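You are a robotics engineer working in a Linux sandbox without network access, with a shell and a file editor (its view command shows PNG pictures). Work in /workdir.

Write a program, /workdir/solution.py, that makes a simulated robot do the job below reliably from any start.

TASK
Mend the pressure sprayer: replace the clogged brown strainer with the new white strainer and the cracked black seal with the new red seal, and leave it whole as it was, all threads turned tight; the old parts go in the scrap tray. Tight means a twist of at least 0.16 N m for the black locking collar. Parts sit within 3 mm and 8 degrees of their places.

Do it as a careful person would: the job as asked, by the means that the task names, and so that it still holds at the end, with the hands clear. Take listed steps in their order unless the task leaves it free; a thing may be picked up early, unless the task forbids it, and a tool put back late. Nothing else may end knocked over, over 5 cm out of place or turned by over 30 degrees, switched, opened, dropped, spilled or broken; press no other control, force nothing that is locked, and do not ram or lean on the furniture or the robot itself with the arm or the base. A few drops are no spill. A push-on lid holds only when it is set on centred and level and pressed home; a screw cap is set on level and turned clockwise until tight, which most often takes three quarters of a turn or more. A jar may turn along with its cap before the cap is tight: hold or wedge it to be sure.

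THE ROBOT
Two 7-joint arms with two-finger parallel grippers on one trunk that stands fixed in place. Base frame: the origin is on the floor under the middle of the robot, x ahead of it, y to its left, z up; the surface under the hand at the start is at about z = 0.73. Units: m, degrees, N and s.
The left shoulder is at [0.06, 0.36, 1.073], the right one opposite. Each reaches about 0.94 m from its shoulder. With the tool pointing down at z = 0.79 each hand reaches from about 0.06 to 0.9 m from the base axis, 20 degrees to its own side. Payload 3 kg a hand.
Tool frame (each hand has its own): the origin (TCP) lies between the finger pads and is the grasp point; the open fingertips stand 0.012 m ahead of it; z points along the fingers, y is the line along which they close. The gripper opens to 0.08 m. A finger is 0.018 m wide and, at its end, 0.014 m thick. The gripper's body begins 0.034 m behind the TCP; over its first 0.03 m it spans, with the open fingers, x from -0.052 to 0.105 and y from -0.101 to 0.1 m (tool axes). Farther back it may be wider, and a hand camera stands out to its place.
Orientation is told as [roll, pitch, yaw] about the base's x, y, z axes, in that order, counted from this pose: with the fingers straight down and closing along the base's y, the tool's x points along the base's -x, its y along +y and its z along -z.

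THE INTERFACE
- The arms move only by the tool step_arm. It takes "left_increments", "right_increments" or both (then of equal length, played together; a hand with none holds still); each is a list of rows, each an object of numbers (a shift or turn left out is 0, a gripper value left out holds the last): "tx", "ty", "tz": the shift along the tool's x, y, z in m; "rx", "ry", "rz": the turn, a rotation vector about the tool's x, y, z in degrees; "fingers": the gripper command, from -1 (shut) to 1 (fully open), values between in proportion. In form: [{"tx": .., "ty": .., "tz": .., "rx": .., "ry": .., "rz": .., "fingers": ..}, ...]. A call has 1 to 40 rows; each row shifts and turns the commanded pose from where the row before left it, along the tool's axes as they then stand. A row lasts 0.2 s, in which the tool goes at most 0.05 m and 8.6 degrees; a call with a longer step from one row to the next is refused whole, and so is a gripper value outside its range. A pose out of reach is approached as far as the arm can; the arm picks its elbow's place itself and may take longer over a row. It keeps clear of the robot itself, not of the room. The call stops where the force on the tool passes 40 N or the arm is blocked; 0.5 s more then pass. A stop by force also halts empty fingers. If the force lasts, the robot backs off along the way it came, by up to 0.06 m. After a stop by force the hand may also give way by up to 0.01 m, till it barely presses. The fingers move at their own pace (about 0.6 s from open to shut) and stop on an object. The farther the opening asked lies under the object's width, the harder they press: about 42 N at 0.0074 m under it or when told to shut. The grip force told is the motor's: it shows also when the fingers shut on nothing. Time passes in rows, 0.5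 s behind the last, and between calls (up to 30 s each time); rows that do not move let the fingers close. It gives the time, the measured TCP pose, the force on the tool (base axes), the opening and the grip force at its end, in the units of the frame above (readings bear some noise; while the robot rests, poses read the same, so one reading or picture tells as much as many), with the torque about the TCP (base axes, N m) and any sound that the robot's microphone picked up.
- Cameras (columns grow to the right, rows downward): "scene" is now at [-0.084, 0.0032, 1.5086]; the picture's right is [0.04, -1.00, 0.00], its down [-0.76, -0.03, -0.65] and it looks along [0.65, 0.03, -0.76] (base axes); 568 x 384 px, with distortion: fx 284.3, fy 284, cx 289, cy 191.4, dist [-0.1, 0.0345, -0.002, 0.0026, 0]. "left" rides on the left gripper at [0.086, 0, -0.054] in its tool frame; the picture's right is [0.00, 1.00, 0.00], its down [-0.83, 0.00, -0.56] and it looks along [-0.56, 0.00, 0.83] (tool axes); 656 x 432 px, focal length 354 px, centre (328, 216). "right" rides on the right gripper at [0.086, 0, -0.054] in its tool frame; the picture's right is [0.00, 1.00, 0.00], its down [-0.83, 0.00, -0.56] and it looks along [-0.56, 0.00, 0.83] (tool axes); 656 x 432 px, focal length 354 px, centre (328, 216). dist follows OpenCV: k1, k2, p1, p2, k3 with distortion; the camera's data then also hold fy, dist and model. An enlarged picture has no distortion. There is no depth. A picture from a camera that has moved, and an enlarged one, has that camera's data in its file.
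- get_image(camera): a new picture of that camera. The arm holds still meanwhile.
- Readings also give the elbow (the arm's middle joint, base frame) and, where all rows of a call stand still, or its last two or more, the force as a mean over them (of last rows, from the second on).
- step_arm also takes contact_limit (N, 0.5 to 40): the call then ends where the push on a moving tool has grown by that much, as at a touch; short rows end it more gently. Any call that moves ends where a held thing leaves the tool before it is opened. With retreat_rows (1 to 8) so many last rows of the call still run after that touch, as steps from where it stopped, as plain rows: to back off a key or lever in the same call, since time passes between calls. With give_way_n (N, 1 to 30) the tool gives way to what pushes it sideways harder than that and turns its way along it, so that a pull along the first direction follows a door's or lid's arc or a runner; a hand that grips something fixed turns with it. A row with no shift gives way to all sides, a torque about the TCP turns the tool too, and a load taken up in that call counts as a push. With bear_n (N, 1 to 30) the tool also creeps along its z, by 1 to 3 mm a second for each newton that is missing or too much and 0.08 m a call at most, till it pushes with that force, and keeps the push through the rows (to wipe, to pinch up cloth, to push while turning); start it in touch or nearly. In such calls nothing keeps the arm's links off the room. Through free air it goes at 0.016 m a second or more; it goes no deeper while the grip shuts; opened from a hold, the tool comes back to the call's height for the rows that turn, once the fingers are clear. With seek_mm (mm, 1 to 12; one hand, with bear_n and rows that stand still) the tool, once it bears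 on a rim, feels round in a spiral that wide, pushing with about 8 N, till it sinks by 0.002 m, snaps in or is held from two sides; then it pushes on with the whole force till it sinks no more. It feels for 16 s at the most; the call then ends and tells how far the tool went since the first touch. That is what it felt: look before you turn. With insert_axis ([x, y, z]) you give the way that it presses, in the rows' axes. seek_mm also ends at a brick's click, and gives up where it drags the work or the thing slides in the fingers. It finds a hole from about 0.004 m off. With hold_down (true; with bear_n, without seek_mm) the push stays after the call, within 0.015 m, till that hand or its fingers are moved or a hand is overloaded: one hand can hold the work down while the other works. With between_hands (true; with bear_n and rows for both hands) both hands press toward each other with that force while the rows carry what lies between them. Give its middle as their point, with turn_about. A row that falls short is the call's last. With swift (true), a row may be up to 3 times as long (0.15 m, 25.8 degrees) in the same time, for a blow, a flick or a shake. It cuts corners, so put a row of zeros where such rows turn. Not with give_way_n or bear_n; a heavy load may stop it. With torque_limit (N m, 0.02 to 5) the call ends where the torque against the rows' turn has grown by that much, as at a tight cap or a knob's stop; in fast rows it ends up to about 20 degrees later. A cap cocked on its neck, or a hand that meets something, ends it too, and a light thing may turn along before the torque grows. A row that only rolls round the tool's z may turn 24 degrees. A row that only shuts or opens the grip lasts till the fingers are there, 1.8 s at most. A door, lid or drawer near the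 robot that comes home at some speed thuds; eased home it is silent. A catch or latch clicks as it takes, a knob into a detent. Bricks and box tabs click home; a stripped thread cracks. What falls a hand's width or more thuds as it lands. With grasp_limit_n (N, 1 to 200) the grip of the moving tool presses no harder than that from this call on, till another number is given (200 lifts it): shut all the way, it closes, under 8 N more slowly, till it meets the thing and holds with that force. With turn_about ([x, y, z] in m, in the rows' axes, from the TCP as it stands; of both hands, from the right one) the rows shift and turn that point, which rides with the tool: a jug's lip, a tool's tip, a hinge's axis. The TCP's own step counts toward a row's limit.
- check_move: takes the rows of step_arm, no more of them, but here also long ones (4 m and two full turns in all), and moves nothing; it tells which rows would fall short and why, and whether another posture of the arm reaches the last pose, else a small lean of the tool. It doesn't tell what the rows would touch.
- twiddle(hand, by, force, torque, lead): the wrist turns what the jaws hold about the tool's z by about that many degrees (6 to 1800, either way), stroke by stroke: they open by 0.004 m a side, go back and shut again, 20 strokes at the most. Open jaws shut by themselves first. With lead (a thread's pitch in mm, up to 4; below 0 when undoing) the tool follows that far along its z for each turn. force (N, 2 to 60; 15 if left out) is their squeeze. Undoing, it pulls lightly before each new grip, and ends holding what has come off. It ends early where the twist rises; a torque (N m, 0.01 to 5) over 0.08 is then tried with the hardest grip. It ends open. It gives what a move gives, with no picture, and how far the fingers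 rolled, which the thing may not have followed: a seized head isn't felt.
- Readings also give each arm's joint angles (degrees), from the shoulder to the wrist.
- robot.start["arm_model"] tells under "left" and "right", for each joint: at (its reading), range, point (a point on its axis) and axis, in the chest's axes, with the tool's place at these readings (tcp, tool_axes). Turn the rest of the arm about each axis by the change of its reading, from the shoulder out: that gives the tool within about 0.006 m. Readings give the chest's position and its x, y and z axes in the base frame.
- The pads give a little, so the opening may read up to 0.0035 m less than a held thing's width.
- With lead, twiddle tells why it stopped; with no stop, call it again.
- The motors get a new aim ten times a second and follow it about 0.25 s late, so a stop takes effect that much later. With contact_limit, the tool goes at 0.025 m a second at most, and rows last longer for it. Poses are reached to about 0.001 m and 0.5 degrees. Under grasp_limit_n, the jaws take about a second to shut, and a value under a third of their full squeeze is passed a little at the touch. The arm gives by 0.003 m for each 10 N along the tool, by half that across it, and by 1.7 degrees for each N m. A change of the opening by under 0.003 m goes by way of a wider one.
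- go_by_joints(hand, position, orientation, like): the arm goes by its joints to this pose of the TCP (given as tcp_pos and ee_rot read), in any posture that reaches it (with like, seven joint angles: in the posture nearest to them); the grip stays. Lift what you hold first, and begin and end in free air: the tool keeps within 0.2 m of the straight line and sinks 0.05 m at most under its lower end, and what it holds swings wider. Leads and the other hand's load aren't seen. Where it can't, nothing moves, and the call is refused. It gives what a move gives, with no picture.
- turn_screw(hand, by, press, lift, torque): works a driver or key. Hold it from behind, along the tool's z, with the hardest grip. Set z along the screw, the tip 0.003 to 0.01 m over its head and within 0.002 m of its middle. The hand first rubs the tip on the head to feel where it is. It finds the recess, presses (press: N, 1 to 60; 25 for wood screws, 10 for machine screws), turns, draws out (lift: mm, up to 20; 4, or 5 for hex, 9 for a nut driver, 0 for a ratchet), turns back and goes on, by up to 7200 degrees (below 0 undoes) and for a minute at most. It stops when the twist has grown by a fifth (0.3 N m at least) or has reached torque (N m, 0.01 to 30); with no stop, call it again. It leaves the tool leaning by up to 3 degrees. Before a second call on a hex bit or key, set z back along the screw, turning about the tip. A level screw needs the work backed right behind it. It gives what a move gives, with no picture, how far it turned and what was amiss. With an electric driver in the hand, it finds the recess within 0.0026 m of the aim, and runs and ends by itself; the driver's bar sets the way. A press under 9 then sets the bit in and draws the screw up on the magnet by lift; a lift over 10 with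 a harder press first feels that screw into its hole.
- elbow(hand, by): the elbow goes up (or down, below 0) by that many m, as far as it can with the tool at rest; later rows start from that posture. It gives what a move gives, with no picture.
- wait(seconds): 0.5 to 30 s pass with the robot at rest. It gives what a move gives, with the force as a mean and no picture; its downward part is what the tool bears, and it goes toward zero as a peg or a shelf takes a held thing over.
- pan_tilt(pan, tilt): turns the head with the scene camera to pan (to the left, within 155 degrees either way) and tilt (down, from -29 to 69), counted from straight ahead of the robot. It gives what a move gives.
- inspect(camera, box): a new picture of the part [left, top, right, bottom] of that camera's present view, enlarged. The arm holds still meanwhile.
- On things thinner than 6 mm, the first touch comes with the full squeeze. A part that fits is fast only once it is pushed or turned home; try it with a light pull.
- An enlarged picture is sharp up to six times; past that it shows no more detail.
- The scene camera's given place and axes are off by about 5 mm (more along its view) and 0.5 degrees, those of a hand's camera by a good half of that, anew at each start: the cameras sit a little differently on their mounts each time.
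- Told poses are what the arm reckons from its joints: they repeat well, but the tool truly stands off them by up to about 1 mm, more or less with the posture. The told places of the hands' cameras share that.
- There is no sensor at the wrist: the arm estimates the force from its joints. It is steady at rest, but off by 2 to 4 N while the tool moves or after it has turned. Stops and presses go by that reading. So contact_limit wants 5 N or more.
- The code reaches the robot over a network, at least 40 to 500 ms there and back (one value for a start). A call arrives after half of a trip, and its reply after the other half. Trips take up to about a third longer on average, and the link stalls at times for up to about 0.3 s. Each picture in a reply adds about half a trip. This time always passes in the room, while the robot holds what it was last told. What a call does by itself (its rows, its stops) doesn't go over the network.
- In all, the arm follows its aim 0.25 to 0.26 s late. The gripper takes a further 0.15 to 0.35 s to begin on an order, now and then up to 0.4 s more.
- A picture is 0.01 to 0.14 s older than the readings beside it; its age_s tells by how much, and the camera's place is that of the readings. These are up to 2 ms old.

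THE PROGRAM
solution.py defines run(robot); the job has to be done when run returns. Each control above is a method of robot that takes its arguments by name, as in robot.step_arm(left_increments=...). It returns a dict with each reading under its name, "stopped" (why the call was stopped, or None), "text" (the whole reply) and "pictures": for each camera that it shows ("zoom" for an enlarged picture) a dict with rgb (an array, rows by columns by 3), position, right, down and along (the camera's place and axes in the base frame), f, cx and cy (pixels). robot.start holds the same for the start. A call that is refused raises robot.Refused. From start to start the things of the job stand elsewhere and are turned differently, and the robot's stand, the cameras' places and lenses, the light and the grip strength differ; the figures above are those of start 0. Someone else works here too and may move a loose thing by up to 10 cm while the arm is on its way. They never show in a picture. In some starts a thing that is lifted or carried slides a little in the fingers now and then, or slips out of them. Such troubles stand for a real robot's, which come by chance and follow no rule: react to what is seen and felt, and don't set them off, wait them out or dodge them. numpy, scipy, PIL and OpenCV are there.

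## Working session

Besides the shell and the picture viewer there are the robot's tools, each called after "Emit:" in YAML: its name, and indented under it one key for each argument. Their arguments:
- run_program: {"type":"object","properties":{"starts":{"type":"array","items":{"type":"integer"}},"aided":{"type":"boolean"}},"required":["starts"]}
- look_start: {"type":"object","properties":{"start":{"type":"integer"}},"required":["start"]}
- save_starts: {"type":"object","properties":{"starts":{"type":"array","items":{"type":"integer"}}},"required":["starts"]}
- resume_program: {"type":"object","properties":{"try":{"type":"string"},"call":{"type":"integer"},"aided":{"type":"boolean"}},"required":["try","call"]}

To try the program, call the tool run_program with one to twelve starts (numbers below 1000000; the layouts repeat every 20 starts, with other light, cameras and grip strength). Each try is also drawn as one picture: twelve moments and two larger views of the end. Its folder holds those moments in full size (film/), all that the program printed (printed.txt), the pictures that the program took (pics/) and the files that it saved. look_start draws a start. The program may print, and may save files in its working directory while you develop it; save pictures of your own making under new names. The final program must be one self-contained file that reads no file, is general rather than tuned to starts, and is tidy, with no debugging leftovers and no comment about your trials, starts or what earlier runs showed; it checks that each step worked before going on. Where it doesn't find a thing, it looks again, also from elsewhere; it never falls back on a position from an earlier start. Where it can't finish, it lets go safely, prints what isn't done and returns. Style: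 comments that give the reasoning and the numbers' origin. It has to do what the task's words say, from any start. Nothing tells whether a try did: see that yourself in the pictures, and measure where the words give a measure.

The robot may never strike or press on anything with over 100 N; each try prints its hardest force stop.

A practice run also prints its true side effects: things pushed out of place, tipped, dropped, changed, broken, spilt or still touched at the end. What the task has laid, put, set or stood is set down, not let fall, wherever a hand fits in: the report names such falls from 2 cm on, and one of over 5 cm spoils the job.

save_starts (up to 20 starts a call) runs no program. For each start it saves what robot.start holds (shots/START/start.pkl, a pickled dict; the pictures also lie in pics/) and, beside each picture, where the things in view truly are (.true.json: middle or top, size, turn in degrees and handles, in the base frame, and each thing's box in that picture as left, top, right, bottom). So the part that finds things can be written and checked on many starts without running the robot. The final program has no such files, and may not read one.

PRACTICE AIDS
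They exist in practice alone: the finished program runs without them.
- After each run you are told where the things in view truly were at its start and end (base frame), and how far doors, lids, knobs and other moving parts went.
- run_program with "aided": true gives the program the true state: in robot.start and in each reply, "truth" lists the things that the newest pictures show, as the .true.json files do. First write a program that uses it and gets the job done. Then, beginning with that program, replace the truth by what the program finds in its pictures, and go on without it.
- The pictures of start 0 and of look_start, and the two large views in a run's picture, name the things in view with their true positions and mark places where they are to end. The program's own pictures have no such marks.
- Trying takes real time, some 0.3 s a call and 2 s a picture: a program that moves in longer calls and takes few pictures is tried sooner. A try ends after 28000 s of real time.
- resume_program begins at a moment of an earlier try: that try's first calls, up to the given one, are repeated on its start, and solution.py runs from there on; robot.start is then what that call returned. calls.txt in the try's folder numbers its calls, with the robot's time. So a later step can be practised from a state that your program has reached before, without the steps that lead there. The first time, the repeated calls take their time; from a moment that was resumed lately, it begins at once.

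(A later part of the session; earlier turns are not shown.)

Emit:
run_program:
  starts: [200,201,202,203,204,205,206,207,208,209,210,211]

```text
start 200: the program ran to its end; ended at 874 s after 605 calls; force stops 0; side effects: none; picture: runs/046_start200/film.png
truly, at the start (base frame, m): new white strainer middle [0.665, -0.042, 0.78], turned 158.0 degrees; new red seal middle [0.627, -0.21, 0.744], turned -49.0 degrees; yellow-handled air pump middle [0.555, 0.09, 0.917], turned -90.0 degrees; black locking collar middle [0.555, 0.09, 0.922], turned -90.0 degrees; scrap tray top [0.483, -0.115, 0.742], turned -90.0 degrees; pressure sprayer tank middle [0.555, 0.097, 0.826], turned -90.0 degrees; white spray button middle [0.662, -0.305, 0.839], slid to -0.0 (shut 0.0, open 0.005); blue spray button middle [0.67, 0.5, 0.837], slid to -0.0 (shut 0.0, open 0.005); white spray head middle [0.662, -0.305, 0.807], turned 70.0 degrees; pink spray button middle [0.732, -0.332, 0.837], slid to -0.0 (shut 0.0, open 0.005); blue spray head middle [0.67, 0.5, 0.805], turned 0.0 degrees; pink spray head middle [0.732, -0.332, 0.805], turned -140.0 degrees; purple spray button middle [0.789, -0.323, 0.837], slid to -0.0 (shut 0.0, open 0.005); flip lid of the solution bottle middle [0.894, -0.339, 0.893], turned to -0.0 degrees (shut 0.0, open 150.0); sprayer repair board middle [0.545, 0.09, 0.756], turned -90.0 degrees; orange hose coupling middle [0.598, 0.445, 0.737], turned -90.0 degrees
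truly, at the end (base frame, m): new white strainer middle [0.555, 0.09, 0.881], turned 104.0 degrees; yellow-handled air pump middle [0.554, 0.09, 0.917], turned -22.0 degrees; black locking collar middle [0.555, 0.09, 0.922], turned -50.0 degrees; clogged brown strainer middle [0.483, -0.067, 0.784], turned -149.0 degrees; cracked black seal middle [0.482, -0.125, 0.748], turned 150.0 degrees; scrap tray top [0.483, -0.115, 0.742], turned -90.0 degrees
truly, parts that move: white spray button slides from 0 (shut) to 5 (open) mm: -0 at the start, -0 to -0 on the way, -0 at the end; blue spray button slides from 0 (shut) to 5 (open) mm: -0 at the start, -0 to -0 on the way, -0 at the end; pink spray button slides from 0 (shut) to 5 (open) mm: -0 at the start, -0 to -0 on the way, -0 at the end; purple spray button slides from 0 (shut) to 5 (open) mm: -0 at the start, -0 to -0 on the way, -0 at the end; flip lid of the solution bottle turns from 0 (shut) to 150 (open) degrees: -0 at the start, -0 to -0 on the way, -0 at the end; green spray button slides from 0 (shut) to 5 (open) mm: -0 at the start, -0 to -0 on the way, -0 at the end; dip tube of the white head turns from -32 (shut) to 32 (open) degrees: -0.1 at the start, -0.1 to -0.1 on the way, -0.1 at the end; dip tube of the pink head turns from -32 (shut) to 32 (open) degrees: -0.1 at the start, -0.1 to -0.1 on the way, -0.1 at the end
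Setback: the collar slipped out of the fingers.
Setback: the collar slipped out of the fingers.
Setback: the collar slipped out of the fingers.
The sprayer is mended and the old parts are in the scrap tray.

start 201: the program ran to its end; ended at 687 s after 492 calls; force stops 0; side effects: none; picture: runs/046_start201/film.png
truly, at the start (base frame, m): new white strainer middle [0.547, 0.069, 0.78], turned -125.0 degrees; new red seal middle [0.53, -0.194, 0.744], turned -56.0 degrees; yellow-handled air pump middle [0.455, 0.09, 0.917], turned -90.0 degrees; black locking collar middle [0.455, 0.09, 0.922], turned -90.0 degrees; scrap tray top [0.383, -0.115, 0.742], turned -90.0 degrees; white spray button middle [0.562, -0.305, 0.839], slid to -0.0 (shut 0.0, open 0.005); blue spray button middle [0.57, 0.5, 0.837], slid to -0.0 (shut 0.0, open 0.005); pink spray button middle [0.632, -0.332, 0.837], slid to -0.0 (shut 0.0, open 0.005); blue spray head middle [0.57, 0.5, 0.805], turned 0.0 degrees; flip lid of the solution bottle middle [0.794, -0.339, 0.893], turned to -0.0 degrees (shut 0.0, open 150.0); purple spray button middle [0.689, -0.323, 0.837], slid to -0.0 (shut 0.0, open 0.005); white spray head middle [0.562, -0.305, 0.807], turned 70.0 degrees; green spray button middle [0.68, 0.52, 0.839], slid to -0.0 (shut 0.0, open 0.005); teal cap middle [0.794, -0.339, 0.883], turned 160.0 degrees; pressure sprayer tank middle [0.455, 0.097, 0.826], turned -90.0 degrees; pink spray head middle [0.632, -0.332, 0.805], turned -140.0 degrees
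truly, at the end (base frame, m): new white strainer middle [0.455, 0.09, 0.881], turned 22.0 degrees; yellow-handled air pump middle [0.455, 0.09, 0.917], turned -17.0 degrees; black locking collar middle [0.455, 0.089, 0.922], turned 2.0 degrees; clogged brown strainer middle [0.384, -0.067, 0.784], turned -134.0 degrees; cracked black seal middle [0.384, -0.124, 0.748], turned 155.0 degrees; scrap tray top [0.383, -0.115, 0.742], turned -90.0 degrees; white spray button middle [0.562, -0.305, 0.839], slid to -0.0 (shut 0.0, open 0.005); white spray head middle [0.562, -0.305, 0.807], turned 70.0 degrees; blue spray button middle [0.57, 0.5, 0.837], slid to -0.0 (shut 0.0, open 0.005); blue spray head middle [0.57, 0.5, 0.805], turned 0.0 degrees; white suction hose middle [0.378, 0.465, 0.734]; pink spray button middle [0.632, -0.332, 0.837], slid to -0.0 (shut 0.0, open 0.005)
truly, parts that move: white spray button slides from 0 (shut) to 5 (open) mm: -0 at the start, -0 to -0 on the way, -0 at the end; blue spray button slides from 0 (shut) to 5 (open) mm: -0 at the start, -0 to -0 on the way, -0 at the end; pink spray button slides from 0 (shut) to 5 (open) mm: -0 at the start, -0 to -0 on the way, -0 at the end; flip lid of the solution bottle turns from 0 (shut) to 150 (open) degrees: -0 at the start, -0 to -0 on the way, -0 at the end; purple spray button slides from 0 (shut) to 5 (open) mm: -0 at the start, -0 to -0 on the way, -0 at the end; green spray button slides from 0 (shut) to 5 (open) mm: -0 at the start, -0 to -0 on the way, -0 at the end; dip tube of the white head turns from -32 (shut) to 32 (open) degrees: -0.1 at the start, -0.1 to -0.1 on the way, -0.1 at the end; dip tube of the purple head turns from -32 (shut) to 32 (open) degrees: -0.1 at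 the start, -0.1 to -0.1 on the way, -0.1 at the end
Setback: the new seal does not sit right.
The sprayer is mended and the old parts are in the scrap tray.

start 202: the program ran to its end; ended at 928 s after 571 calls; force stops 0; side effects: none; picture: runs/046_start202/film.png
truly, at the start (base frame, m): new white strainer middle [0.558, -0.068, 0.78], turned 123.0 degrees; new red seal middle [0.578, -0.187, 0.738], turned -105.0 degrees; yellow-handled air pump middle [0.455, 0.14, 0.917], turned -90.0 degrees; black locking collar middle [0.455, 0.14, 0.922], turned -90.0 degrees; scrap tray top [0.383, -0.065, 0.742], turned -90.0 degrees; white spray button middle [0.563, -0.255, 0.839], slid to -0.0 (shut 0.0, open 0.005); white spray head middle [0.563, -0.255, 0.807], turned 70.0 degrees; pink spray button middle [0.632, -0.281, 0.837], slid to -0.0 (shut 0.0, open 0.005); blue spray button middle [0.57, 0.55, 0.837], slid to -0.0 (shut 0.0, open 0.005); pink spray head middle [0.632, -0.281, 0.805], turned -140.0 degrees; purple spray button middle [0.689, -0.273, 0.837], slid to -0.0 (shut 0.0, open 0.005); blue spray head middle [0.57, 0.55, 0.805], turned 0.0 degrees; green spray button middle [0.68, 0.57, 0.839], slid to -0.0 (shut 0.0, open 0.005); purple spray head middle [0.689, -0.273, 0.805], turned -30.0 degrees; flip lid of the solution bottle middle [0.794, -0.288, 0.893], turned to -0.0 degrees (shut 0.0, open 150.0); green spray head middle [0.68, 0.57, 0.807], turned -120.0 degrees
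truly, at the end (base frame, m): yellow-handled air pump middle [0.455, 0.14, 0.917], turned -8.0 degrees; black locking collar middle [0.455, 0.14, 0.922], turned 42.0 degrees; clogged brown strainer middle [0.383, -0.017, 0.784], turned -146.0 degrees; cracked black seal middle [0.383, -0.075, 0.748], turned 152.0 degrees; scrap tray top [0.383, -0.065, 0.742], turned -90.0 degrees; white spray button middle [0.563, -0.255, 0.839], slid to -0.0 (shut 0.0, open 0.005); white spray head middle [0.563, -0.255, 0.807], turned 70.0 degrees; pressure sprayer tank middle [0.455, 0.147, 0.826], turned -89.0 degrees; blue spray button middle [0.57, 0.55, 0.837], slid to -0.0 (shut 0.0, open 0.005)
truly, parts that move: white spray button slides from 0 (shut) to 5 (open) mm: -0 at the start, -0 to -0 on the way, -0 at the end; pink spray button slides from 0 (shut) to 5 (open) mm: -0 at the start, -0 to -0 on the way, -0 at the end; blue spray button slides from 0 (shut) to 5 (open) mm: -0 at the start, -0 to -0 on the way, -0 at the end; purple spray button slides from 0 (shut) to 5 (open) mm: -0 at the start, -0 to -0 on the way, -0 at the end; green spray button slides from 0 (shut) to 5 (open) mm: -0 at the start, -0 to -0 on the way, -0 at the end; flip lid of the solution bottle turns from 0 (shut) to 150 (open) degrees: -0 at the start, -0 to -0 on the way, -0 at the end; dip tube of the white head turns from -32 (shut) to 32 (open) degrees: -0.1 at the start, -0.1 to -0.1 on the way, -0.1 at the end; dip tube of the pink head turns from -32 (shut) to 32 (open) degrees: -0.1 at the start, -0.1 to -0.1 on the way, -0.1 at the end
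Setback: the new strainer slipped out of the fingers.
Setback: the new seal slipped out of the fingers.
The sprayer is mended and the old parts are in the scrap tray.

start 203: the program ran to its end; ended at 714 s after 507 calls; force stops 0; side effects: none; picture: runs/046_start203/film.png
truly, at the start (base frame, m): new white strainer middle [0.548, -0.106, 0.78], turned -74.0 degrees; new red seal middle [0.643, -0.042, 0.744], turned 76.0 degrees; yellow-handled air pump middle [0.505, 0.14, 0.917], turned -90.0 degrees; black locking collar middle [0.505, 0.14, 0.922], turned -90.0 degrees; scrap tray top [0.433, -0.065, 0.742], turned -90.0 degrees; white spray button middle [0.612, -0.255, 0.839], slid to -0.0 (shut 0.0, open 0.005); white spray head middle [0.612, -0.255, 0.807], turned 70.0 degrees; pink spray button middle [0.682, -0.282, 0.837], slid to -0.0 (shut 0.0, open 0.005); pink spray head middle [0.682, -0.282, 0.805], turned -140.0 degrees; white-topped spray bottle middle [0.612, -0.255, 0.777], turned 70.0 degrees; purple spray button middle [0.739, -0.273, 0.837], slid to -0.0 (shut 0.0, open 0.005); dip tube of the white head middle [0.612, -0.251, 0.756], turned to -0.1 degrees (shut -32.0, open 32.0); purple spray head middle [0.739, -0.273, 0.805], turned -30.0 degrees; pink-topped spray bottle middle [0.682, -0.282, 0.776], turned -140.0 degrees; scrap tray middle [0.433, -0.065, 0.753], turned -90.0 degrees; pressure sprayer tank middle [0.505, 0.147, 0.826], turned -90.0 degrees
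truly, at the end (base frame, m): new white strainer middle [0.505, 0.14, 0.881], turned -98.0 degrees; new red seal middle [0.505, 0.14, 0.926], turned 159.0 degrees; yellow-handled air pump middle [0.505, 0.14, 0.917], turned -11.0 degrees; black locking collar middle [0.505, 0.14, 0.922], turned -34.0 degrees; clogged brown strainer middle [0.433, -0.016, 0.784], turned -149.0 degrees; cracked black seal middle [0.435, -0.074, 0.748], turned 153.0 degrees; scrap tray top [0.433, -0.065, 0.742], turned -90.0 degrees; white spray button middle [0.612, -0.255, 0.839], slid to -0.0 (shut 0.0, open 0.005)
truly, parts that move: white spray button slides from 0 (shut) to 5 (open) mm: -0 at the start, -0 to -0 on the way, -0 at the end; pink spray button slides from 0 (shut) to 5 (open) mm: -0 at the start, -0 to -0 on the way, -0 at the end; purple spray button slides from 0 (shut) to 5 (open) mm: -0 at the start, -0 to -0 on the way, -0 at the end; dip tube of the white head turns from -32 (shut) to 32 (open) degrees: -0.1 at the start, -0.1 to -0.1 on the way, -0.1 at the end; flip lid of the solution bottle turns from 0 (shut) to 150 (open) degrees: -0 at the start, -0 to -0 on the way, -0 at the end; blue spray button slides from 0 (shut) to 5 (open) mm: -0 at the start, -0 to -0 on the way, -0 at the end; green spray button slides from 0 (shut) to 5 (open) mm: -0 at the start, -0 to -0 on the way, -0 at the end; dip tube of the pink head turns from -32 (shut) to 32 (open) degrees: -0.1 at the start, -0.1 to -0.1 on the way, -0.1 at the end
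Setback: the collar slipped out of the fingers.
Setback: the collar slipped out of the fingers.
The sprayer is mended and the old parts are in the scrap tray.

start 204: the program ran to its end; ended at 678 s after 449 calls; force stops 0; side effects: none; picture: runs/046_start204/film.png
truly, at the start (base frame, m): new white strainer middle [0.605, 0.015, 0.78], turned -43.0 degrees; new red seal middle [0.559, -0.075, 0.744], turned -45.0 degrees; yellow-handled air pump middle [0.505, 0.14, 0.917], turned -90.0 degrees; black locking collar middle [0.505, 0.14, 0.922], turned -90.0 degrees; scrap tray top [0.433, -0.065, 0.742], turned -90.0 degrees; white spray button middle [0.612, -0.255, 0.839], slid to -0.0 (shut 0.0, open 0.005); blue spray button middle [0.62, 0.55, 0.837], slid to -0.0 (shut 0.0, open 0.005); white spray head middle [0.612, -0.255, 0.807], turned 70.0 degrees; pink spray button middle [0.682, -0.282, 0.837], slid to -0.0 (shut 0.0, open 0.005); pressure sprayer tank middle [0.505, 0.147, 0.826], turned -90.0 degrees; blue spray head middle [0.62, 0.55, 0.805], turned 0.0 degrees; purple spray button middle [0.739, -0.273, 0.837], slid to -0.0 (shut 0.0, open 0.005); pink spray head middle [0.682, -0.282, 0.805], turned -140.0 degrees; flip lid of the solution bottle middle [0.844, -0.289, 0.893], turned to -0.0 degrees (shut 0.0, open 150.0); purple spray head middle [0.739, -0.273, 0.805], turned -30.0 degrees; teal cap middle [0.844, -0.289, 0.883], turned 160.0 degrees
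truly, at the end (base frame, m): new white strainer middle [0.505, 0.139, 0.881], turned 118.0 degrees; yellow-handled air pump middle [0.505, 0.139, 0.917], turned -7.0 degrees; black locking collar middle [0.505, 0.139, 0.922], turned -4.0 degrees; clogged brown strainer middle [0.434, -0.015, 0.784], turned -145.0 degrees; cracked black seal middle [0.432, -0.074, 0.748], turned 148.0 degrees; scrap tray top [0.433, -0.065, 0.742], turned -90.0 degrees; white spray button middle [0.612, -0.255, 0.839], slid to -0.0 (shut 0.0, open 0.005)
truly, parts that move: white spray button slides from 0 (shut) to 5 (open) mm: -0 at the start, -0 to -0 on the way, -0 at the end; blue spray button slides from 0 (shut) to 5 (open) mm: -0 at the start, -0 to -0 on the way, -0 at the end; pink spray button slides from 0 (shut) to 5 (open) mm: -0 at the start, -0 to -0 on the way, -0 at the end; purple spray button slides from 0 (shut) to 5 (open) mm: -0 at the start, -0 to -0 on the way, -0 at the end; flip lid of the solution bottle turns from 0 (shut) to 150 (open) degrees: -0 at the start, -0 to -0 on the way, -0 at the end; green spray button slides from 0 (shut) to 5 (open) mm: -0 at the start, -0 to -0 on the way, -0 at the end; dip tube of the white head turns from -32 (shut) to 32 (open) degrees: -0.1 at the start, -0.1 to -0.1 on the way, -0.1 at the end; dip tube of the purple head turns from -32 (shut) to 32 (open) degrees: -0.1 at the start, -0.1 to -0.1 on the way, -0.1 at the end
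The sprayer is mended and the old parts are in the scrap tray.

start 205: the program ran to its end; ended at 688 s after 454 calls; force stops 0; side effects: none; picture: runs/046_start205/film.png
truly, at the start (base frame, m): new white strainer middle [0.511, -0.173, 0.78], turned -143.0 degrees; new red seal middle [0.587, -0.031, 0.744], turned 75.0 degrees; yellow-handled air pump middle [0.455, 0.04, 0.917], turned -90.0 degrees; black locking collar middle [0.455, 0.04, 0.922], turned -90.0 degrees; scrap tray top [0.383, -0.165, 0.742], turned -90.0 degrees; white spray button middle [0.563, -0.355, 0.839], slid to -0.0 (shut 0.0, open 0.005); pink spray button middle [0.632, -0.381, 0.837], slid to -0.0 (shut 0.0, open 0.005); white spray head middle [0.563, -0.355, 0.807], turned 70.0 degrees; purple spray button middle [0.689, -0.373, 0.837], slid to -0.0 (shut 0.0, open 0.005); pink spray head middle [0.632, -0.381, 0.805], turned -140.0 degrees; flip lid of the solution bottle middle [0.794, -0.388, 0.893], turned to -0.0 degrees (shut 0.0, open 150.0); purple spray head middle [0.689, -0.373, 0.805], turned -30.0 degrees; teal cap middle [0.794, -0.389, 0.883], turned 160.0 degrees; pressure sprayer tank middle [0.455, 0.047, 0.826], turned -90.0 degrees; white-topped spray bottle middle [0.563, -0.355, 0.777], turned 70.0 degrees; pink-topped spray bottle middle [0.632, -0.381, 0.776], turned -140.0 degrees
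truly, at the end (base frame, m): new white strainer middle [0.455, 0.04, 0.881], turned -156.0 degrees; new red seal middle [0.455, 0.04, 0.926], turned 103.0 degrees; yellow-handled air pump middle [0.455, 0.04, 0.917], turned -15.0 degrees; black locking collar middle [0.455, 0.04, 0.922], turned 6.0 degrees; clogged brown strainer middle [0.383, -0.117, 0.784], turned -133.0 degrees; cracked black seal middle [0.384, -0.174, 0.748], turned 161.0 degrees; scrap tray top [0.383, -0.165, 0.742], turned -90.0 degrees; white spray button middle [0.563, -0.355, 0.839], slid to -0.0 (shut 0.0, open 0.005); blue spray button middle [0.57, 0.45, 0.837], slid to -0.0 (shut 0.0, open 0.005); white spray head middle [0.563, -0.355, 0.807], turned 70.0 degrees; blue spray head middle [0.57, 0.45, 0.805], turned 0.0 degrees; white suction hose middle [0.378, 0.415, 0.734]; pink spray button middle [0.632, -0.381, 0.837], slid to -0.0 (shut 0.0, open 0.005); white suction hose middle [0.378, 0.493, 0.734]
truly, parts that move: white spray button slides from 0 (shut) to 5 (open) mm: -0 at the start, -0 to -0 on the way, -0 at the end; pink spray button slides from 0 (shut) to 5 (open) mm: -0 at the start, -0 to -0 on the way, -0 at the end; purple spray button slides from 0 (shut) to 5 (open) mm: -0 at the start, -0 to -0 on the way, -0 at the end; flip lid of the solution bottle turns from 0 (shut) to 150 (open) degrees: -0 at the start, -0 to -0 on the way, -0 at the end; blue spray button slides from 0 (shut) to 5 (open) mm: -0 at the start, -0 to -0 on the way, -0 at the end; green spray button slides from 0 (shut) to 5 (open) mm: -0 at the start, -0 to -0 on the way, -0 at the end; dip tube of the white head turns from -32 (shut) to 32 (open) degrees: -0.1 at the start, -0.1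 to -0.1 on the way, -0.1 at the end; dip tube of the purple head turns from -32 (shut) to 32 (open) degrees: -0.1 at the start, -0.1 to -0.1 on the way, -0.1 at the end
The sprayer is mended and the old parts are in the scrap tray.

start 206: the program ran to its end; ended at 675 s after 450 calls; force stops 0; side effects: none; picture: runs/046_start206/film.png
truly, at the start (base frame, m): new white strainer middle [0.742, -0.137, 0.78], turned -13.0 degrees; new red seal middle [0.643, -0.169, 0.744], turned -141.0 degrees; yellow-handled air pump middle [0.605, 0.14, 0.917], turned -90.0 degrees; black locking collar middle [0.605, 0.14, 0.922], turned -90.0 degrees; scrap tray top [0.533, -0.065, 0.742], turned -90.0 degrees; white spray button middle [0.712, -0.255, 0.839], slid to -0.0 (shut 0.0, open 0.005); white spray head middle [0.712, -0.255, 0.807], turned 70.0 degrees; pink spray button middle [0.782, -0.282, 0.837], slid to -0.0 (shut 0.0, open 0.005); pink spray head middle [0.782, -0.282, 0.805], turned -140.0 degrees; white-topped spray bottle middle [0.712, -0.255, 0.777], turned 70.0 degrees; purple spray button middle [0.839, -0.273, 0.837], slid to -0.0 (shut 0.0, open 0.005); dip tube of the white head middle [0.712, -0.251, 0.756], turned to -0.1 degrees (shut -32.0, open 32.0); purple spray head middle [0.839, -0.273, 0.805], turned -30.0 degrees; pink-topped spray bottle middle [0.782, -0.282, 0.776], turned -140.0 degrees; flip lid of the solution bottle middle [0.944, -0.289, 0.893], turned to -0.0 degrees (shut 0.0, open 150.0); teal cap middle [0.944, -0.289, 0.883], turned 160.0 degrees
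truly, at the end (base frame, m): new white strainer middle [0.605, 0.14, 0.881], turned -23.0 degrees; yellow-handled air pump middle [0.605, 0.14, 0.917], turned -13.0 degrees; black locking collar middle [0.605, 0.14, 0.922], turned 27.0 degrees; clogged brown strainer middle [0.534, -0.017, 0.784], turned -149.0 degrees; cracked black seal middle [0.532, -0.075, 0.748], turned -96.0 degrees; scrap tray top [0.533, -0.065, 0.742], turned -90.0 degrees
truly, parts that move: white spray button slides from 0 (shut) to 5 (open) mm: -0 at the start, -0 to -0 on the way, -0 at the end; pink spray button slides from 0 (shut) to 5 (open) mm: -0 at the start, -0 to -0 on the way, -0 at the end; purple spray button slides from 0 (shut) to 5 (open) mm: -0 at the start, -0 to -0 on the way, -0 at the end; dip tube of the white head turns from -32 (shut) to 32 (open) degrees: -0.1 at the start, -0.1 to -0.1 on the way, -0.1 at the end; flip lid of the solution bottle turns from 0 (shut) to 150 (open) degrees: -0 at the start, -0 to -0 on the way, -0 at the end; blue spray button slides from 0 (shut) to 5 (open) mm: -0 at the start, -0 to -0 on the way, -0 at the end; green spray button slides from 0 (shut) to 5 (open) mm: -0 at the start, -0 to -0 on the way, -0 at the end; dip tube of the pink head turns from -32 (shut) to 32 (open) degrees: -0.1 at the start, -0.1 to -0.1 on the way, -0.1 at the end
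The sprayer is mended and the old parts are in the scrap tray.

start 207: the program ran to its end; ended at 746 s after 471 calls; force stops 0; side effects: none; picture: runs/046_start207/film.png
truly, at the start (base frame, m): new white strainer middle [0.707, -0.218, 0.751], turned -145.0 degrees; new red seal middle [0.604, -0.132, 0.744], turned 47.0 degrees; yellow-handled air pump middle [0.555, 0.14, 0.917], turned -90.0 degrees; black locking collar middle [0.555, 0.14, 0.922], turned -90.0 degrees; scrap tray top [0.483, -0.065, 0.742], turned -90.0 degrees; white spray button middle [0.662, -0.255, 0.839], slid to -0.0 (shut 0.0, open 0.005); white spray head middle [0.662, -0.255, 0.807], turned 69.0 degrees; pink spray button middle [0.734, -0.286, 0.837], slid to -0.0 (shut 0.0, open 0.005); pink spray head middle [0.734, -0.286, 0.805], turned -144.0 degrees; purple spray button middle [0.789, -0.273, 0.837], slid to -0.0 (shut 0.0, open 0.005); white-topped spray bottle middle [0.662, -0.255, 0.777], turned 69.0 degrees; purple spray head middle [0.789, -0.273, 0.805], turned -30.0 degrees; dip tube of the white head middle [0.662, -0.251, 0.756], turned to -0.1 degrees (shut -32.0, open 32.0); pressure sprayer tank middle [0.555, 0.147, 0.826], turned -90.0 degrees; pink-topped spray bottle middle [0.734, -0.286, 0.776], turned -144.0 degrees; flip lid of the solution bottle middle [0.894, -0.289, 0.893], turned to -0.0 degrees (shut 0.0, open 150.0)
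truly, at the end (base frame, m): yellow-handled air pump middle [0.555, 0.14, 0.917], turned -16.0 degrees; black locking collar middle [0.555, 0.14, 0.922], turned 4.0 degrees; clogged brown strainer middle [0.484, -0.017, 0.784], turned -149.0 degrees; cracked black seal middle [0.483, -0.075, 0.748], turned 150.0 degrees; scrap tray top [0.483, -0.065, 0.742], turned -90.0 degrees
truly, parts that move: white spray button slides from 0 (shut) to 5 (open) mm: -0 at the start, -0 to -0 on the way, -0 at the end; pink spray button slides from 0 (shut) to 5 (open) mm: -0 at the start, -0 to -0 on the way, -0 at the end; purple spray button slides from 0 (shut) to 5 (open) mm: -0 at the start, -0 to -0 on the way, -0 at the end; dip tube of the white head turns from -32 (shut) to 32 (open) degrees: -0.1 at the start, -0.1 to -0.1 on the way, -0.1 at the end; flip lid of the solution bottle turns from 0 (shut) to 150 (open) degrees: -0 at the start, -0 to -0 on the way, -0 at the end; blue spray button slides from 0 (shut) to 5 (open) mm: -0 at the start, -0 to -0 on the way, -0 at the end; green spray button slides from 0 (shut) to 5 (open) mm: -0 at the start, -0 to -0 on the way, -0 at the end; dip tube of the pink head turns from -32 (shut) to 32 (open) degrees: -0 at the start, -0 to -0 on the way, -0 at the end
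The sprayer is mended and the old parts are in the scrap tray.

start 208: the program ran to its end; ended at 702 s after 505 calls; force stops 0; side effects: none; picture: runs/046_start208/film.png
truly, at the start (base frame, m): new white strainer middle [0.603, 0.116, 0.78], turned 10.0 degrees; new red seal middle [0.566, -0.079, 0.744], turned -77.0 degrees; yellow-handled air pump middle [0.505, 0.14, 0.917], turned -90.0 degrees; black locking collar middle [0.505, 0.14, 0.922], turned -90.0 degrees; scrap tray top [0.433, -0.065, 0.742], turned -90.0 degrees; white spray button middle [0.612, -0.255, 0.839], slid to -0.0 (shut 0.0, open 0.005); white spray head middle [0.612, -0.255, 0.807], turned 70.0 degrees; pink spray button middle [0.682, -0.282, 0.837], slid to -0.0 (shut 0.0, open 0.005); pink spray head middle [0.682, -0.282, 0.805], turned -140.0 degrees; pressure sprayer tank middle [0.505, 0.147, 0.826], turned -90.0 degrees; purple spray button middle [0.739, -0.273, 0.837], slid to -0.0 (shut 0.0, open 0.005); white-topped spray bottle middle [0.612, -0.255, 0.777], turned 70.0 degrees; purple spray head middle [0.739, -0.273, 0.805], turned -30.0 degrees; blue spray button middle [0.62, 0.55, 0.837], slid to -0.0 (shut 0.0, open 0.005); dip tube of the white head middle [0.612, -0.251, 0.756], turned to -0.1 degrees (shut -32.0, open 32.0); blue spray head middle [0.62, 0.55, 0.805], turned 0.0 degrees
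truly, at the end (base frame, m): new white strainer middle [0.505, 0.14, 0.881], turned 159.0 degrees; yellow-handled air pump middle [0.505, 0.14, 0.917], turned -7.0 degrees; black locking collar middle [0.505, 0.14, 0.922], turned 7.0 degrees; clogged brown strainer middle [0.454, -0.025, 0.784], turned -145.0 degrees; cracked black seal middle [0.432, -0.075, 0.748], turned 148.0 degrees; scrap tray top [0.433, -0.065, 0.742], turned -90.0 degrees; white spray button middle [0.612, -0.255, 0.839], slid to -0.0 (shut 0.0, open 0.005)
truly, parts that move: white spray button slides from 0 (shut) to 5 (open) mm: -0 at the start, -0 to -0 on the way, -0 at the end; pink spray button slides from 0 (shut) to 5 (open) mm: -0 at the start, -0 to -0 on the way, -0 at the end; purple spray button slides from 0 (shut) to 5 (open) mm: -0 at the start, -0 to -0 on the way, -0 at the end; blue spray button slides from 0 (shut) to 5 (open) mm: -0 at the start, -0 to -0 on the way, -0 at the end; dip tube of the white head turns from -32 (shut) to 32 (open) degrees: -0.1 at the start, -0.1 to -0.1 on the way, -0.1 at the end; flip lid of the solution bottle turns from 0 (shut) to 150 (open) degrees: -0 at the start, -0 to -0 on the way, -0 at the end; green spray button slides from 0 (shut) to 5 (open) mm: -0 at the start, -0 to -0 on the way, -0 at the end; dip tube of the purple head turns from -32 (shut) to 32 (open) degrees: -0.1 at the start, -0.1 to -0.1 on the way, -0.1 at the end
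Setback: the new strainer slipped out of the fingers.
The sprayer is mended and the old parts are in the scrap tray.

start 209: the program ran to its end; ended at 707 s after 481 calls; force stops 0; side effects: none; picture: runs/046_start209/film.png
truly, at the start (base frame, m): new white strainer middle [0.639, 0.065, 0.78], turned -146.0 degrees; new red seal middle [0.545, -0.164, 0.744], turned 38.0 degrees; yellow-handled air pump middle [0.505, 0.14, 0.917], turned -90.0 degrees; black locking collar middle [0.505, 0.14, 0.922], turned -90.0 degrees; scrap tray top [0.433, -0.065, 0.742], turned -90.0 degrees; white spray button middle [0.613, -0.255, 0.839], slid to -0.0 (shut 0.0, open 0.005); pressure sprayer tank middle [0.505, 0.147, 0.826], turned -90.0 degrees; white spray head middle [0.613, -0.255, 0.807], turned 70.0 degrees; pink spray button middle [0.682, -0.281, 0.837], slid to -0.0 (shut 0.0, open 0.005); pink spray head middle [0.682, -0.281, 0.805], turned -140.0 degrees; white-topped spray bottle middle [0.613, -0.255, 0.777], turned 70.0 degrees; purple spray button middle [0.739, -0.273, 0.837], slid to -0.0 (shut 0.0, open 0.005); scrap tray middle [0.433, -0.065, 0.753], turned -90.0 degrees; dip tube of the white head middle [0.612, -0.251, 0.756], turned to -0.1 degrees (shut -32.0, open 32.0); purple spray head middle [0.739, -0.273, 0.805], turned -30.0 degrees; sprayer repair board middle [0.495, 0.14, 0.756], turned -90.0 degrees
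truly, at the end (base frame, m): new white strainer middle [0.505, 0.139, 0.881], turned -107.0 degrees; yellow-handled air pump middle [0.505, 0.14, 0.917], turned -14.0 degrees; black locking collar middle [0.505, 0.14, 0.922], turned 9.0 degrees; clogged brown strainer middle [0.413, -0.026, 0.784], turned -149.0 degrees; cracked black seal middle [0.434, -0.075, 0.748], turned 147.0 degrees; scrap tray top [0.433, -0.065, 0.742], turned -90.0 degrees; white spray button middle [0.613, -0.255, 0.839], slid to -0.0 (shut 0.0, open 0.005)
truly, parts that move: white spray button slides from 0 (shut) to 5 (open) mm: -0 at the start, -0 to -0 on the way, -0 at the end; pink spray button slides from 0 (shut) to 5 (open) mm: -0 at the start, -0 to -0 on the way, -0 at the end; purple spray button slides from 0 (shut) to 5 (open) mm: -0 at the start, -0 to -0 on the way, -0 at the end; dip tube of the white head turns from -32 (shut) to 32 (open) degrees: -0.1 at the start, -0.1 to -0.1 on the way, -0.1 at the end; blue spray button slides from 0 (shut) to 5 (open) mm: -0 at the start, -0 to -0 on the way, -0 at the end; green spray button slides from 0 (shut) to 5 (open) mm: -0 at the start, -0 to -0 on the way, -0 at the end; dip tube of the pink head turns from -32 (shut) to 32 (open) degrees: -0.1 at the start, -0.1 to -0.1 on the way, -0.1 at the end; flip lid of the solution bottle turns from 0 (shut) to 150 (open) degrees: -0 at the start, -0 to -0 on the way, -0 at the end
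Setback: the new seal does not sit right.
The sprayer is mended and the old parts are in the scrap tray.

start 210: the program ran to its end; ended at 706 s after 490 calls; force stops 0; side effects: none; picture: runs/046_start210/film.png
truly, at the start (base frame, m): new white strainer middle [0.565, -0.008, 0.78], turned 178.0 degrees; new red seal middle [0.548, -0.157, 0.744], turned -39.0 degrees; yellow-handled air pump middle [0.455, 0.14, 0.917], turned -90.0 degrees; black locking collar middle [0.455, 0.14, 0.922], turned -90.0 degrees; scrap tray top [0.383, -0.065, 0.742], turned -90.0 degrees; white spray button middle [0.562, -0.255, 0.839], slid to -0.0 (shut 0.0, open 0.005); white spray head middle [0.562, -0.255, 0.807], turned 70.0 degrees; pink spray button middle [0.632, -0.282, 0.837], slid to -0.0 (shut 0.0, open 0.005); pink spray head middle [0.632, -0.282, 0.805], turned -140.0 degrees; purple spray button middle [0.689, -0.273, 0.837], slid to -0.0 (shut 0.0, open 0.005); purple spray head middle [0.689, -0.273, 0.805], turned -30.0 degrees; flip lid of the solution bottle middle [0.794, -0.289, 0.893], turned to -0.0 degrees (shut 0.0, open 150.0); teal cap middle [0.794, -0.289, 0.883], turned 160.0 degrees; white-topped spray bottle middle [0.562, -0.255, 0.777], turned 70.0 degrees; blue spray button middle [0.57, 0.55, 0.837], slid to -0.0 (shut 0.0, open 0.005); pink-topped spray bottle middle [0.632, -0.282, 0.776], turned -140.0 degrees
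truly, at the end (base frame, m): new white strainer middle [0.455, 0.14, 0.881], turned 131.0 degrees; yellow-handled air pump middle [0.454, 0.14, 0.917], turned -15.0 degrees; black locking collar middle [0.455, 0.14, 0.922], turned 1.0 degrees; clogged brown strainer middle [0.362, -0.027, 0.784], turned -148.0 degrees; cracked black seal middle [0.385, -0.074, 0.748], turned 150.0 degrees; scrap tray top [0.383, -0.065, 0.742], turned -90.0 degrees; white spray button middle [0.562, -0.255, 0.839], slid to -0.0 (shut 0.0, open 0.005); white spray head middle [0.562, -0.255, 0.807], turned 70.0 degrees; pressure sprayer tank middle [0.455, 0.147, 0.826], turned -90.0 degrees; blue spray button middle [0.57, 0.55, 0.837], slid to -0.0 (shut 0.0, open 0.005)
truly, parts that move: white spray button slides from 0 (shut) to 5 (open) mm: -0 at the start, -0 to -0 on the way, -0 at the end; pink spray button slides from 0 (shut) to 5 (open) mm: -0 at the start, -0 to -0 on the way, -0 at the end; purple spray button slides from 0 (shut) to 5 (open) mm: -0 at the start, -0 to -0 on the way, -0 at the end; flip lid of the solution bottle turns from 0 (shut) to 150 (open) degrees: -0 at the start, -0 to -0 on the way, -0 at the end; blue spray button slides from 0 (shut) to 5 (open) mm: -0 at the start, -0 to -0 on the way, -0 at the end; green spray button slides from 0 (shut) to 5 (open) mm: -0 at the start, -0 to -0 on the way, -0 at the end; dip tube of the white head turns from -32 (shut) to 32 (open) degrees: -0.1 at the start, -0.1 to -0.1 on the way, -0.1 at the end; dip tube of the purple head turns from -32 (shut) to 32 (open) degrees: -0.1 at the start, -0.1 to -0.1 on the way, -0.1 at the end
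Setback: the collar is no longer where it was.
The sprayer is mended and the old parts are in the scrap tray.

start 211: the program ran to its end; ended at 642 s after 456 calls; force stops 0; side effects: none; picture: runs/046_start211/film.png
truly, at the start (base frame, m): new white strainer middle [0.536, 0.019, 0.78], turned -8.0 degrees; new red seal middle [0.502, 0.146, 0.744], turned 136.0 degrees; yellow-handled air pump middle [0.405, 0.14, 0.917], turned -90.0 degrees; black locking collar middle [0.405, 0.14, 0.922], turned -90.0 degrees; scrap tray top [0.333, -0.065, 0.742], turned -90.0 degrees; pressure sprayer tank middle [0.405, 0.147, 0.826], turned -90.0 degrees; white spray button middle [0.513, -0.255, 0.839], slid to -0.0 (shut 0.0, open 0.005); pressure sprayer leaflet middle [0.712, 0.008, 0.863], turned -88.0 degrees; white spray head middle [0.513, -0.255, 0.807], turned 70.0 degrees; pink spray button middle [0.582, -0.281, 0.837], slid to -0.0 (shut 0.0, open 0.005); purple spray button middle [0.639, -0.273, 0.837], slid to -0.0 (shut 0.0, open 0.005); flip lid of the solution bottle middle [0.744, -0.288, 0.893], turned to -0.0 degrees (shut 0.0, open 150.0); teal cap middle [0.744, -0.289, 0.883], turned 160.0 degrees; pink spray head middle [0.582, -0.281, 0.805], turned -140.0 degrees; purple spray head middle [0.639, -0.273, 0.805], turned -30.0 degrees
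truly, at the end (base frame, m): new white strainer middle [0.405, 0.14, 0.881], turned 35.0 degrees; new red seal middle [0.405, 0.141, 0.926], turned -105.0 degrees; yellow-handled air pump middle [0.405, 0.14, 0.917], turned -19.0 degrees; black locking collar middle [0.405, 0.14, 0.922], turned 7.0 degrees; clogged brown strainer middle [0.333, -0.016, 0.784], turned -134.0 degrees; cracked black seal middle [0.334, -0.074, 0.748], turned 155.0 degrees; scrap tray top [0.333, -0.065, 0.742], turned -90.0 degrees; white spray button middle [0.513, -0.255, 0.839], slid to -0.0 (shut 0.0, open 0.005); white spray head middle [0.513, -0.255, 0.807], turned 70.0 degrees; blue spray button middle [0.52, 0.55, 0.837], slid to -0.0 (shut 0.0, open 0.005); pink spray button middle [0.582, -0.281, 0.837], slid to -0.0 (shut 0.0, open 0.005); pressure sprayer tank middle [0.405, 0.147, 0.826], turned -89.0 degrees; blue spray head middle [0.52, 0.55, 0.805], turned 0.0 degrees; pink spray head middle [0.582, -0.281, 0.805], turned -140.0 degrees; white-topped spray bottle middle [0.513, -0.255, 0.777], turned 70.0 degrees
truly, parts that move: white spray button slides from 0 (shut) to 5 (open) mm: -0 at the start, -0 to -0 on the way, -0 at the end; pink spray button slides from 0 (shut) to 5 (open) mm: -0 at the start, -0 to -0 on the way, -0 at the end; purple spray button slides from 0 (shut) to 5 (open) mm: -0 at the start, -0 to -0 on the way, -0 at the end; flip lid of the solution bottle turns from 0 (shut) to 150 (open) degrees: -0 at the start, -0 to -0 on the way, -0 at the end; blue spray button slides from 0 (shut) to 5 (open) mm: -0 at the start, -0 to -0 on the way, -0 at the end; dip tube of the white head turns from -32 (shut) to 32 (open) degrees: -0.1 at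 the start, -0.1 to -0.1 on the way, -0.1 at the end; green spray button slides from 0 (shut) to 5 (open) mm: -0 at the start, -0 to -0 on the way, -0 at the end; dip tube of the pink head turns from -32 (shut) to 32 (open) degrees: -0.1 at the start, -0.1 to -0.1 on the way, -0.1 at the end
The sprayer is mended and the old parts are in the scrap tray.
```

```bash
cd /workdir && md5sum solution.py /tmp/solution_046.py && wc -l solution.py && python3 -m py_compile solution.py && echo compiled && ls runs | tail -14 && ls runs/046_start207 && grep -n -i -E "truth|open\(|pickle|imwrite|\.save\(|debug|start [0-9]+|run 0[0-9]+" solution.py | head -20
```

```text
7eeff5ce4fc60cda6150c82c62a1ebb5  solution.py
7eeff5ce4fc60cda6150c82c62a1ebb5  /tmp/solution_046.py
2107 solution.py
compiled
045_start185
045_start197
046_start200
046_start201
046_start202
046_start203
046_start204
046_start205
046_start206
046_start207
046_start208
046_start209
046_start210
046_start211
calls.txt
film
film.png
pics
printed.txt
solution.py
937:            self.open(self.held_width + 6 * MM)
940:    def open(self, width=WIDE_OPEN):
959:        self.open(self.width + 2 * play)
1608:            hand.open(width)
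1634:            hand.open(width)
1648:        taker.open(opening(part.rim))
1663:            taker.open(opening(part.rim))
1875:        hand.open(opening(part.rim))
1878:            hand.open(opening(part.rim))
1915:        hand.open(opening(self.collar.rim))
2090:                hand.open(hand.width + 6 * MM)      # the fingers may still be on the collar
```

```bash
cd /workdir && for s in 200 201 202 203 204 205 206 207 208 209 210 211; do echo "== $s"; cat runs/046_start$s/printed.txt | tail -12; done
```

```text
== 200
Setback: the collar slipped out of the fingers.
Setback: the collar slipped out of the fingers.
Setback: the collar slipped out of the fingers.
The sprayer is mended and the old parts are in the scrap tray.
== 201
Setback: the new seal does not sit right.
The sprayer is mended and the old parts are in the scrap tray.
== 202
Setback: the new strainer slipped out of the fingers.
Setback: the new seal slipped out of the fingers.
The sprayer is mended and the old parts are in the scrap tray.
== 203
Setback: the collar slipped out of the fingers.
Setback: the collar slipped out of the fingers.
The sprayer is mended and the old parts are in the scrap tray.
== 204
The sprayer is mended and the old parts are in the scrap tray.
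== 205
The sprayer is mended and the old parts are in the scrap tray.
== 206
The sprayer is mended and the old parts are in the scrap tray.
== 207
The sprayer is mended and the old parts are in the scrap tray.
== 208
Setback: the new strainer slipped out of the fingers.
The sprayer is mended and the old parts are in the scrap tray.
== 209
Setback: the new seal does not sit right.
The sprayer is mended and the old parts are in the scrap tray.
== 210
Setback: the collar is no longer where it was.
The sprayer is mended and the old parts are in the scrap tray.
== 211
The sprayer is mended and the old parts are in the scrap tray.
```

View /workdir/runs/046_start207/film.png

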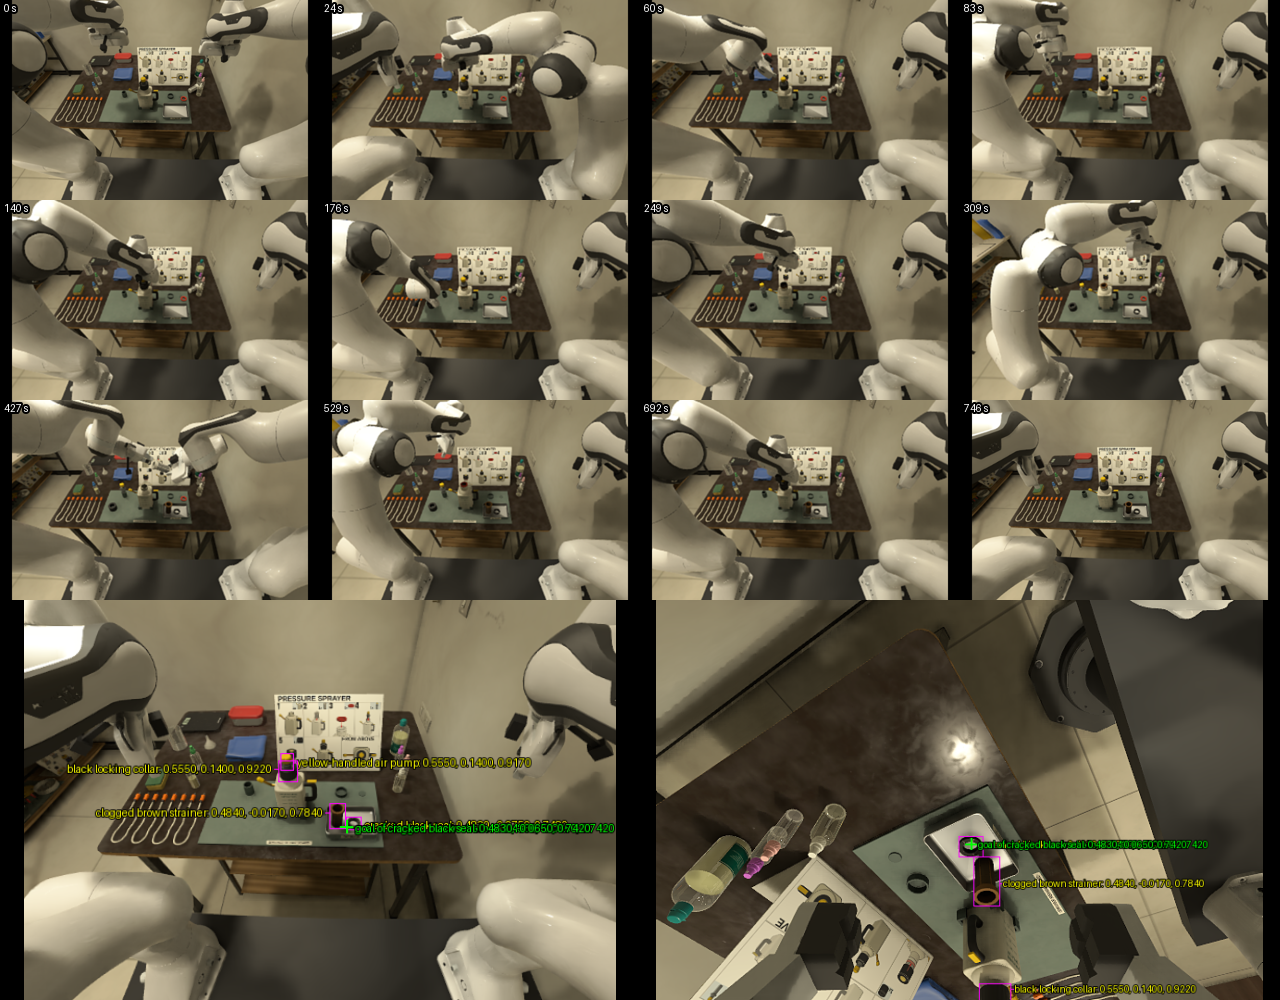

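```bash
cd /workdir && ls runs/046_start207/pics | grep png | tr '\n' ' '; echo; cut -c1-130 runs/046_start207/calls.txt | tail -130
```

```text
000_left.png 000_right.png 000_scene.png 004_zoom.png 005_zoom.png 009_zoom.png 011_zoom.png 016_zoom.png 022_zoom.png 028_zoom.png 034_zoom.png 037_zoom.png 041_zoom.png 048_zoom.png 054_zoom.png 061_zoom.png 065_zoom.png 069_zoom.png 072_zoom.png 081_zoom.png 089_zoom.png 098_zoom.png 107_zoom.png 113_zoom.png 116_zoom.png 120_zoom.png 125_zoom.png 136_zoom.png 143_zoom.png 146_zoom.png 149_zoom.png 153_zoom.png 156_zoom.png 159_zoom.png 169_zoom.png 173_zoom.png 176_zoom.png 179_zoom.png 184_zoom.png 190_zoom.png 193_zoom.png 197_zoom.png 200_zoom.png 203_zoom.png 206_zoom.png 215_zoom.png 218_zoom.png 221_zoom.png 224_zoom.png 227_zoom.png 231_zoom.png 234_zoom.png 238_zoom.png 245_zoom.png 248_zoom.png 251_zoom.png 254_zoom.png 258_zoom.png 260_zoom.png 269_zoom.png 272_zoom.png 275_zoom.png 279_zoom.png 282_zoom.png 285_zoom.png 289_zoom.png 292_zoom.png 297_zoom.png 310_zoom.png 321_zoom.png 324_zoom.png 333_zoom.png 336_zoom.png 339_zoom.png 342_zoom.png 346_zoom.png 349_zoom.png 352_zoom.png 357_zoom.png 365_zoom.png 368_zoom.png 374_zoom.png 380_zoom.png 383_zoom.png 386_zoom.png 389_zoom.png 392_zoom.png 397_zoom.png 405_zoom.png 408_zoom.png 416_zoom.png 421_zoom.png 424_zoom.png 427_zoom.png 430_zoom.png 433_zoom.png 438_zoom.png 446_zoom.png 449_zoom.png 457_zoom.png 462_zoom.png 470_zoom.png 477_zoom.png 485_zoom.png 492_zoom.png 499_zoom.png 507_zoom.png 511_zoom.png 513_zoom.png 516_zoom.png 518_zoom.png 
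342 538.8 s inspect
343 541.4 s go_by_joints
344 542.8 s wait
345 543.0 s inspect
346 544.7 s go_by_joints
347 545.9 s wait
348 546.1 s inspect
349 551.5 s step_arm
350 553.5 s go_by_joints
351 555.1 s step_arm
352 556.3 s wait
353 556.5 s inspect
354 558.1 s step_arm
355 560.4 s step_arm
356 562.1 s step_arm
357 563.3 s step_arm
358 567.2 s step_arm
359 568.4 s wait
360 568.6 s inspect
361 569.8 s step_arm
362 571.0 s wait
363 571.2 s inspect
364 572.4 s step_arm
365 574.1 s step_arm
366 577.5 s step_arm
367 579.0 s step_arm
368 580.1 s step_arm
369 581.7 s step_arm
370 582.9 s wait
371 583.1 s inspect
372 584.4 s step_arm
373 586.3 s go_by_joints
374 587.5 s wait
375 587.8 s inspect
376 590.8 s go_by_joints
377 592.0 s wait
378 592.2 s inspect
379 595.5 s go_by_joints
380 596.7 s wait
381 596.9 s inspect
382 599.1 s go_by_joints
383 600.4 s wait
384 600.6 s inspect
385 602.8 s go_by_joints
386 604.0 s wait
387 604.3 s inspect
388 611.1 s step_arm
389 613.6 s go_by_joints
390 615.5 s step_arm
391 616.7 s wait
392 616.9 s inspect
393 618.5 s step_arm
394 620.8 s step_arm
395 622.5 s step_arm
396 623.8 s step_arm
397 630.0 s step_arm
398 631.2 s wait
399 631.4 s inspect
400 632.7 s step_arm
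401 634.0 s wait
402 634.1 s inspect
403 635.3 s step_arm
404 637.0 s step_arm
405 640.0 s step_arm
406 641.5 s step_arm
407 643.3 s step_arm
408 644.6 s step_arm
409 645.8 s wait
410 646.0 s inspect
411 647.4 s step_arm
412 648.7 s step_arm
413 651.8 s step_arm
414 653.0 s wait
415 653.2 s inspect
416 654.4 s step_arm
417 656.3 s step_arm
418 661.6 s step_arm
419 663.0 s step_arm
420 666.5 s step_arm
421 667.7 s wait
422 667.9 s inspect
423 669.2 s step_arm
424 671.1 s step_arm
425 676.4 s step_arm
426 677.8 s step_arm
427 681.3 s step_arm
428 682.5 s wait
429 682.7 s inspect
430 683.8 s step_arm
431 685.7 s step_arm
432 691.9 s step_arm
433 694.0 s step_arm
434 697.5 s step_arm
435 698.7 s wait
436 698.9 s inspect
437 700.2 s step_arm
438 702.0 s step_arm
439 703.8 s step_arm
440 705.1 s step_arm
441 706.9 s step_arm
442 708.1 s wait
443 708.3 s inspect
444 709.8 s step_arm
445 711.9 s step_arm
446 715.8 s step_arm
447 717.1 s step_arm
448 718.6 s step_arm
449 719.8 s wait
450 720.0 s inspect
451 721.6 s step_arm
452 723.4 s step_arm
453 724.9 s step_arm
454 726.2 s step_arm
455 727.6 s step_arm
456 728.8 s wait
457 729.0 s inspect
458 730.3 s step_arm
459 732.1 s go_by_joints
460 733.3 s wait
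461 733.5 s inspect
462 735.0 s wait
463 735.2 s inspect
464 736.4 s go_by_joints
465 737.7 s wait
466 737.9 s inspect
467 739.4 s wait
468 739.6 s inspect
469 741.2 s step_arm
470 745.1 s go_by_joints
471 746.2 s step_arm
```

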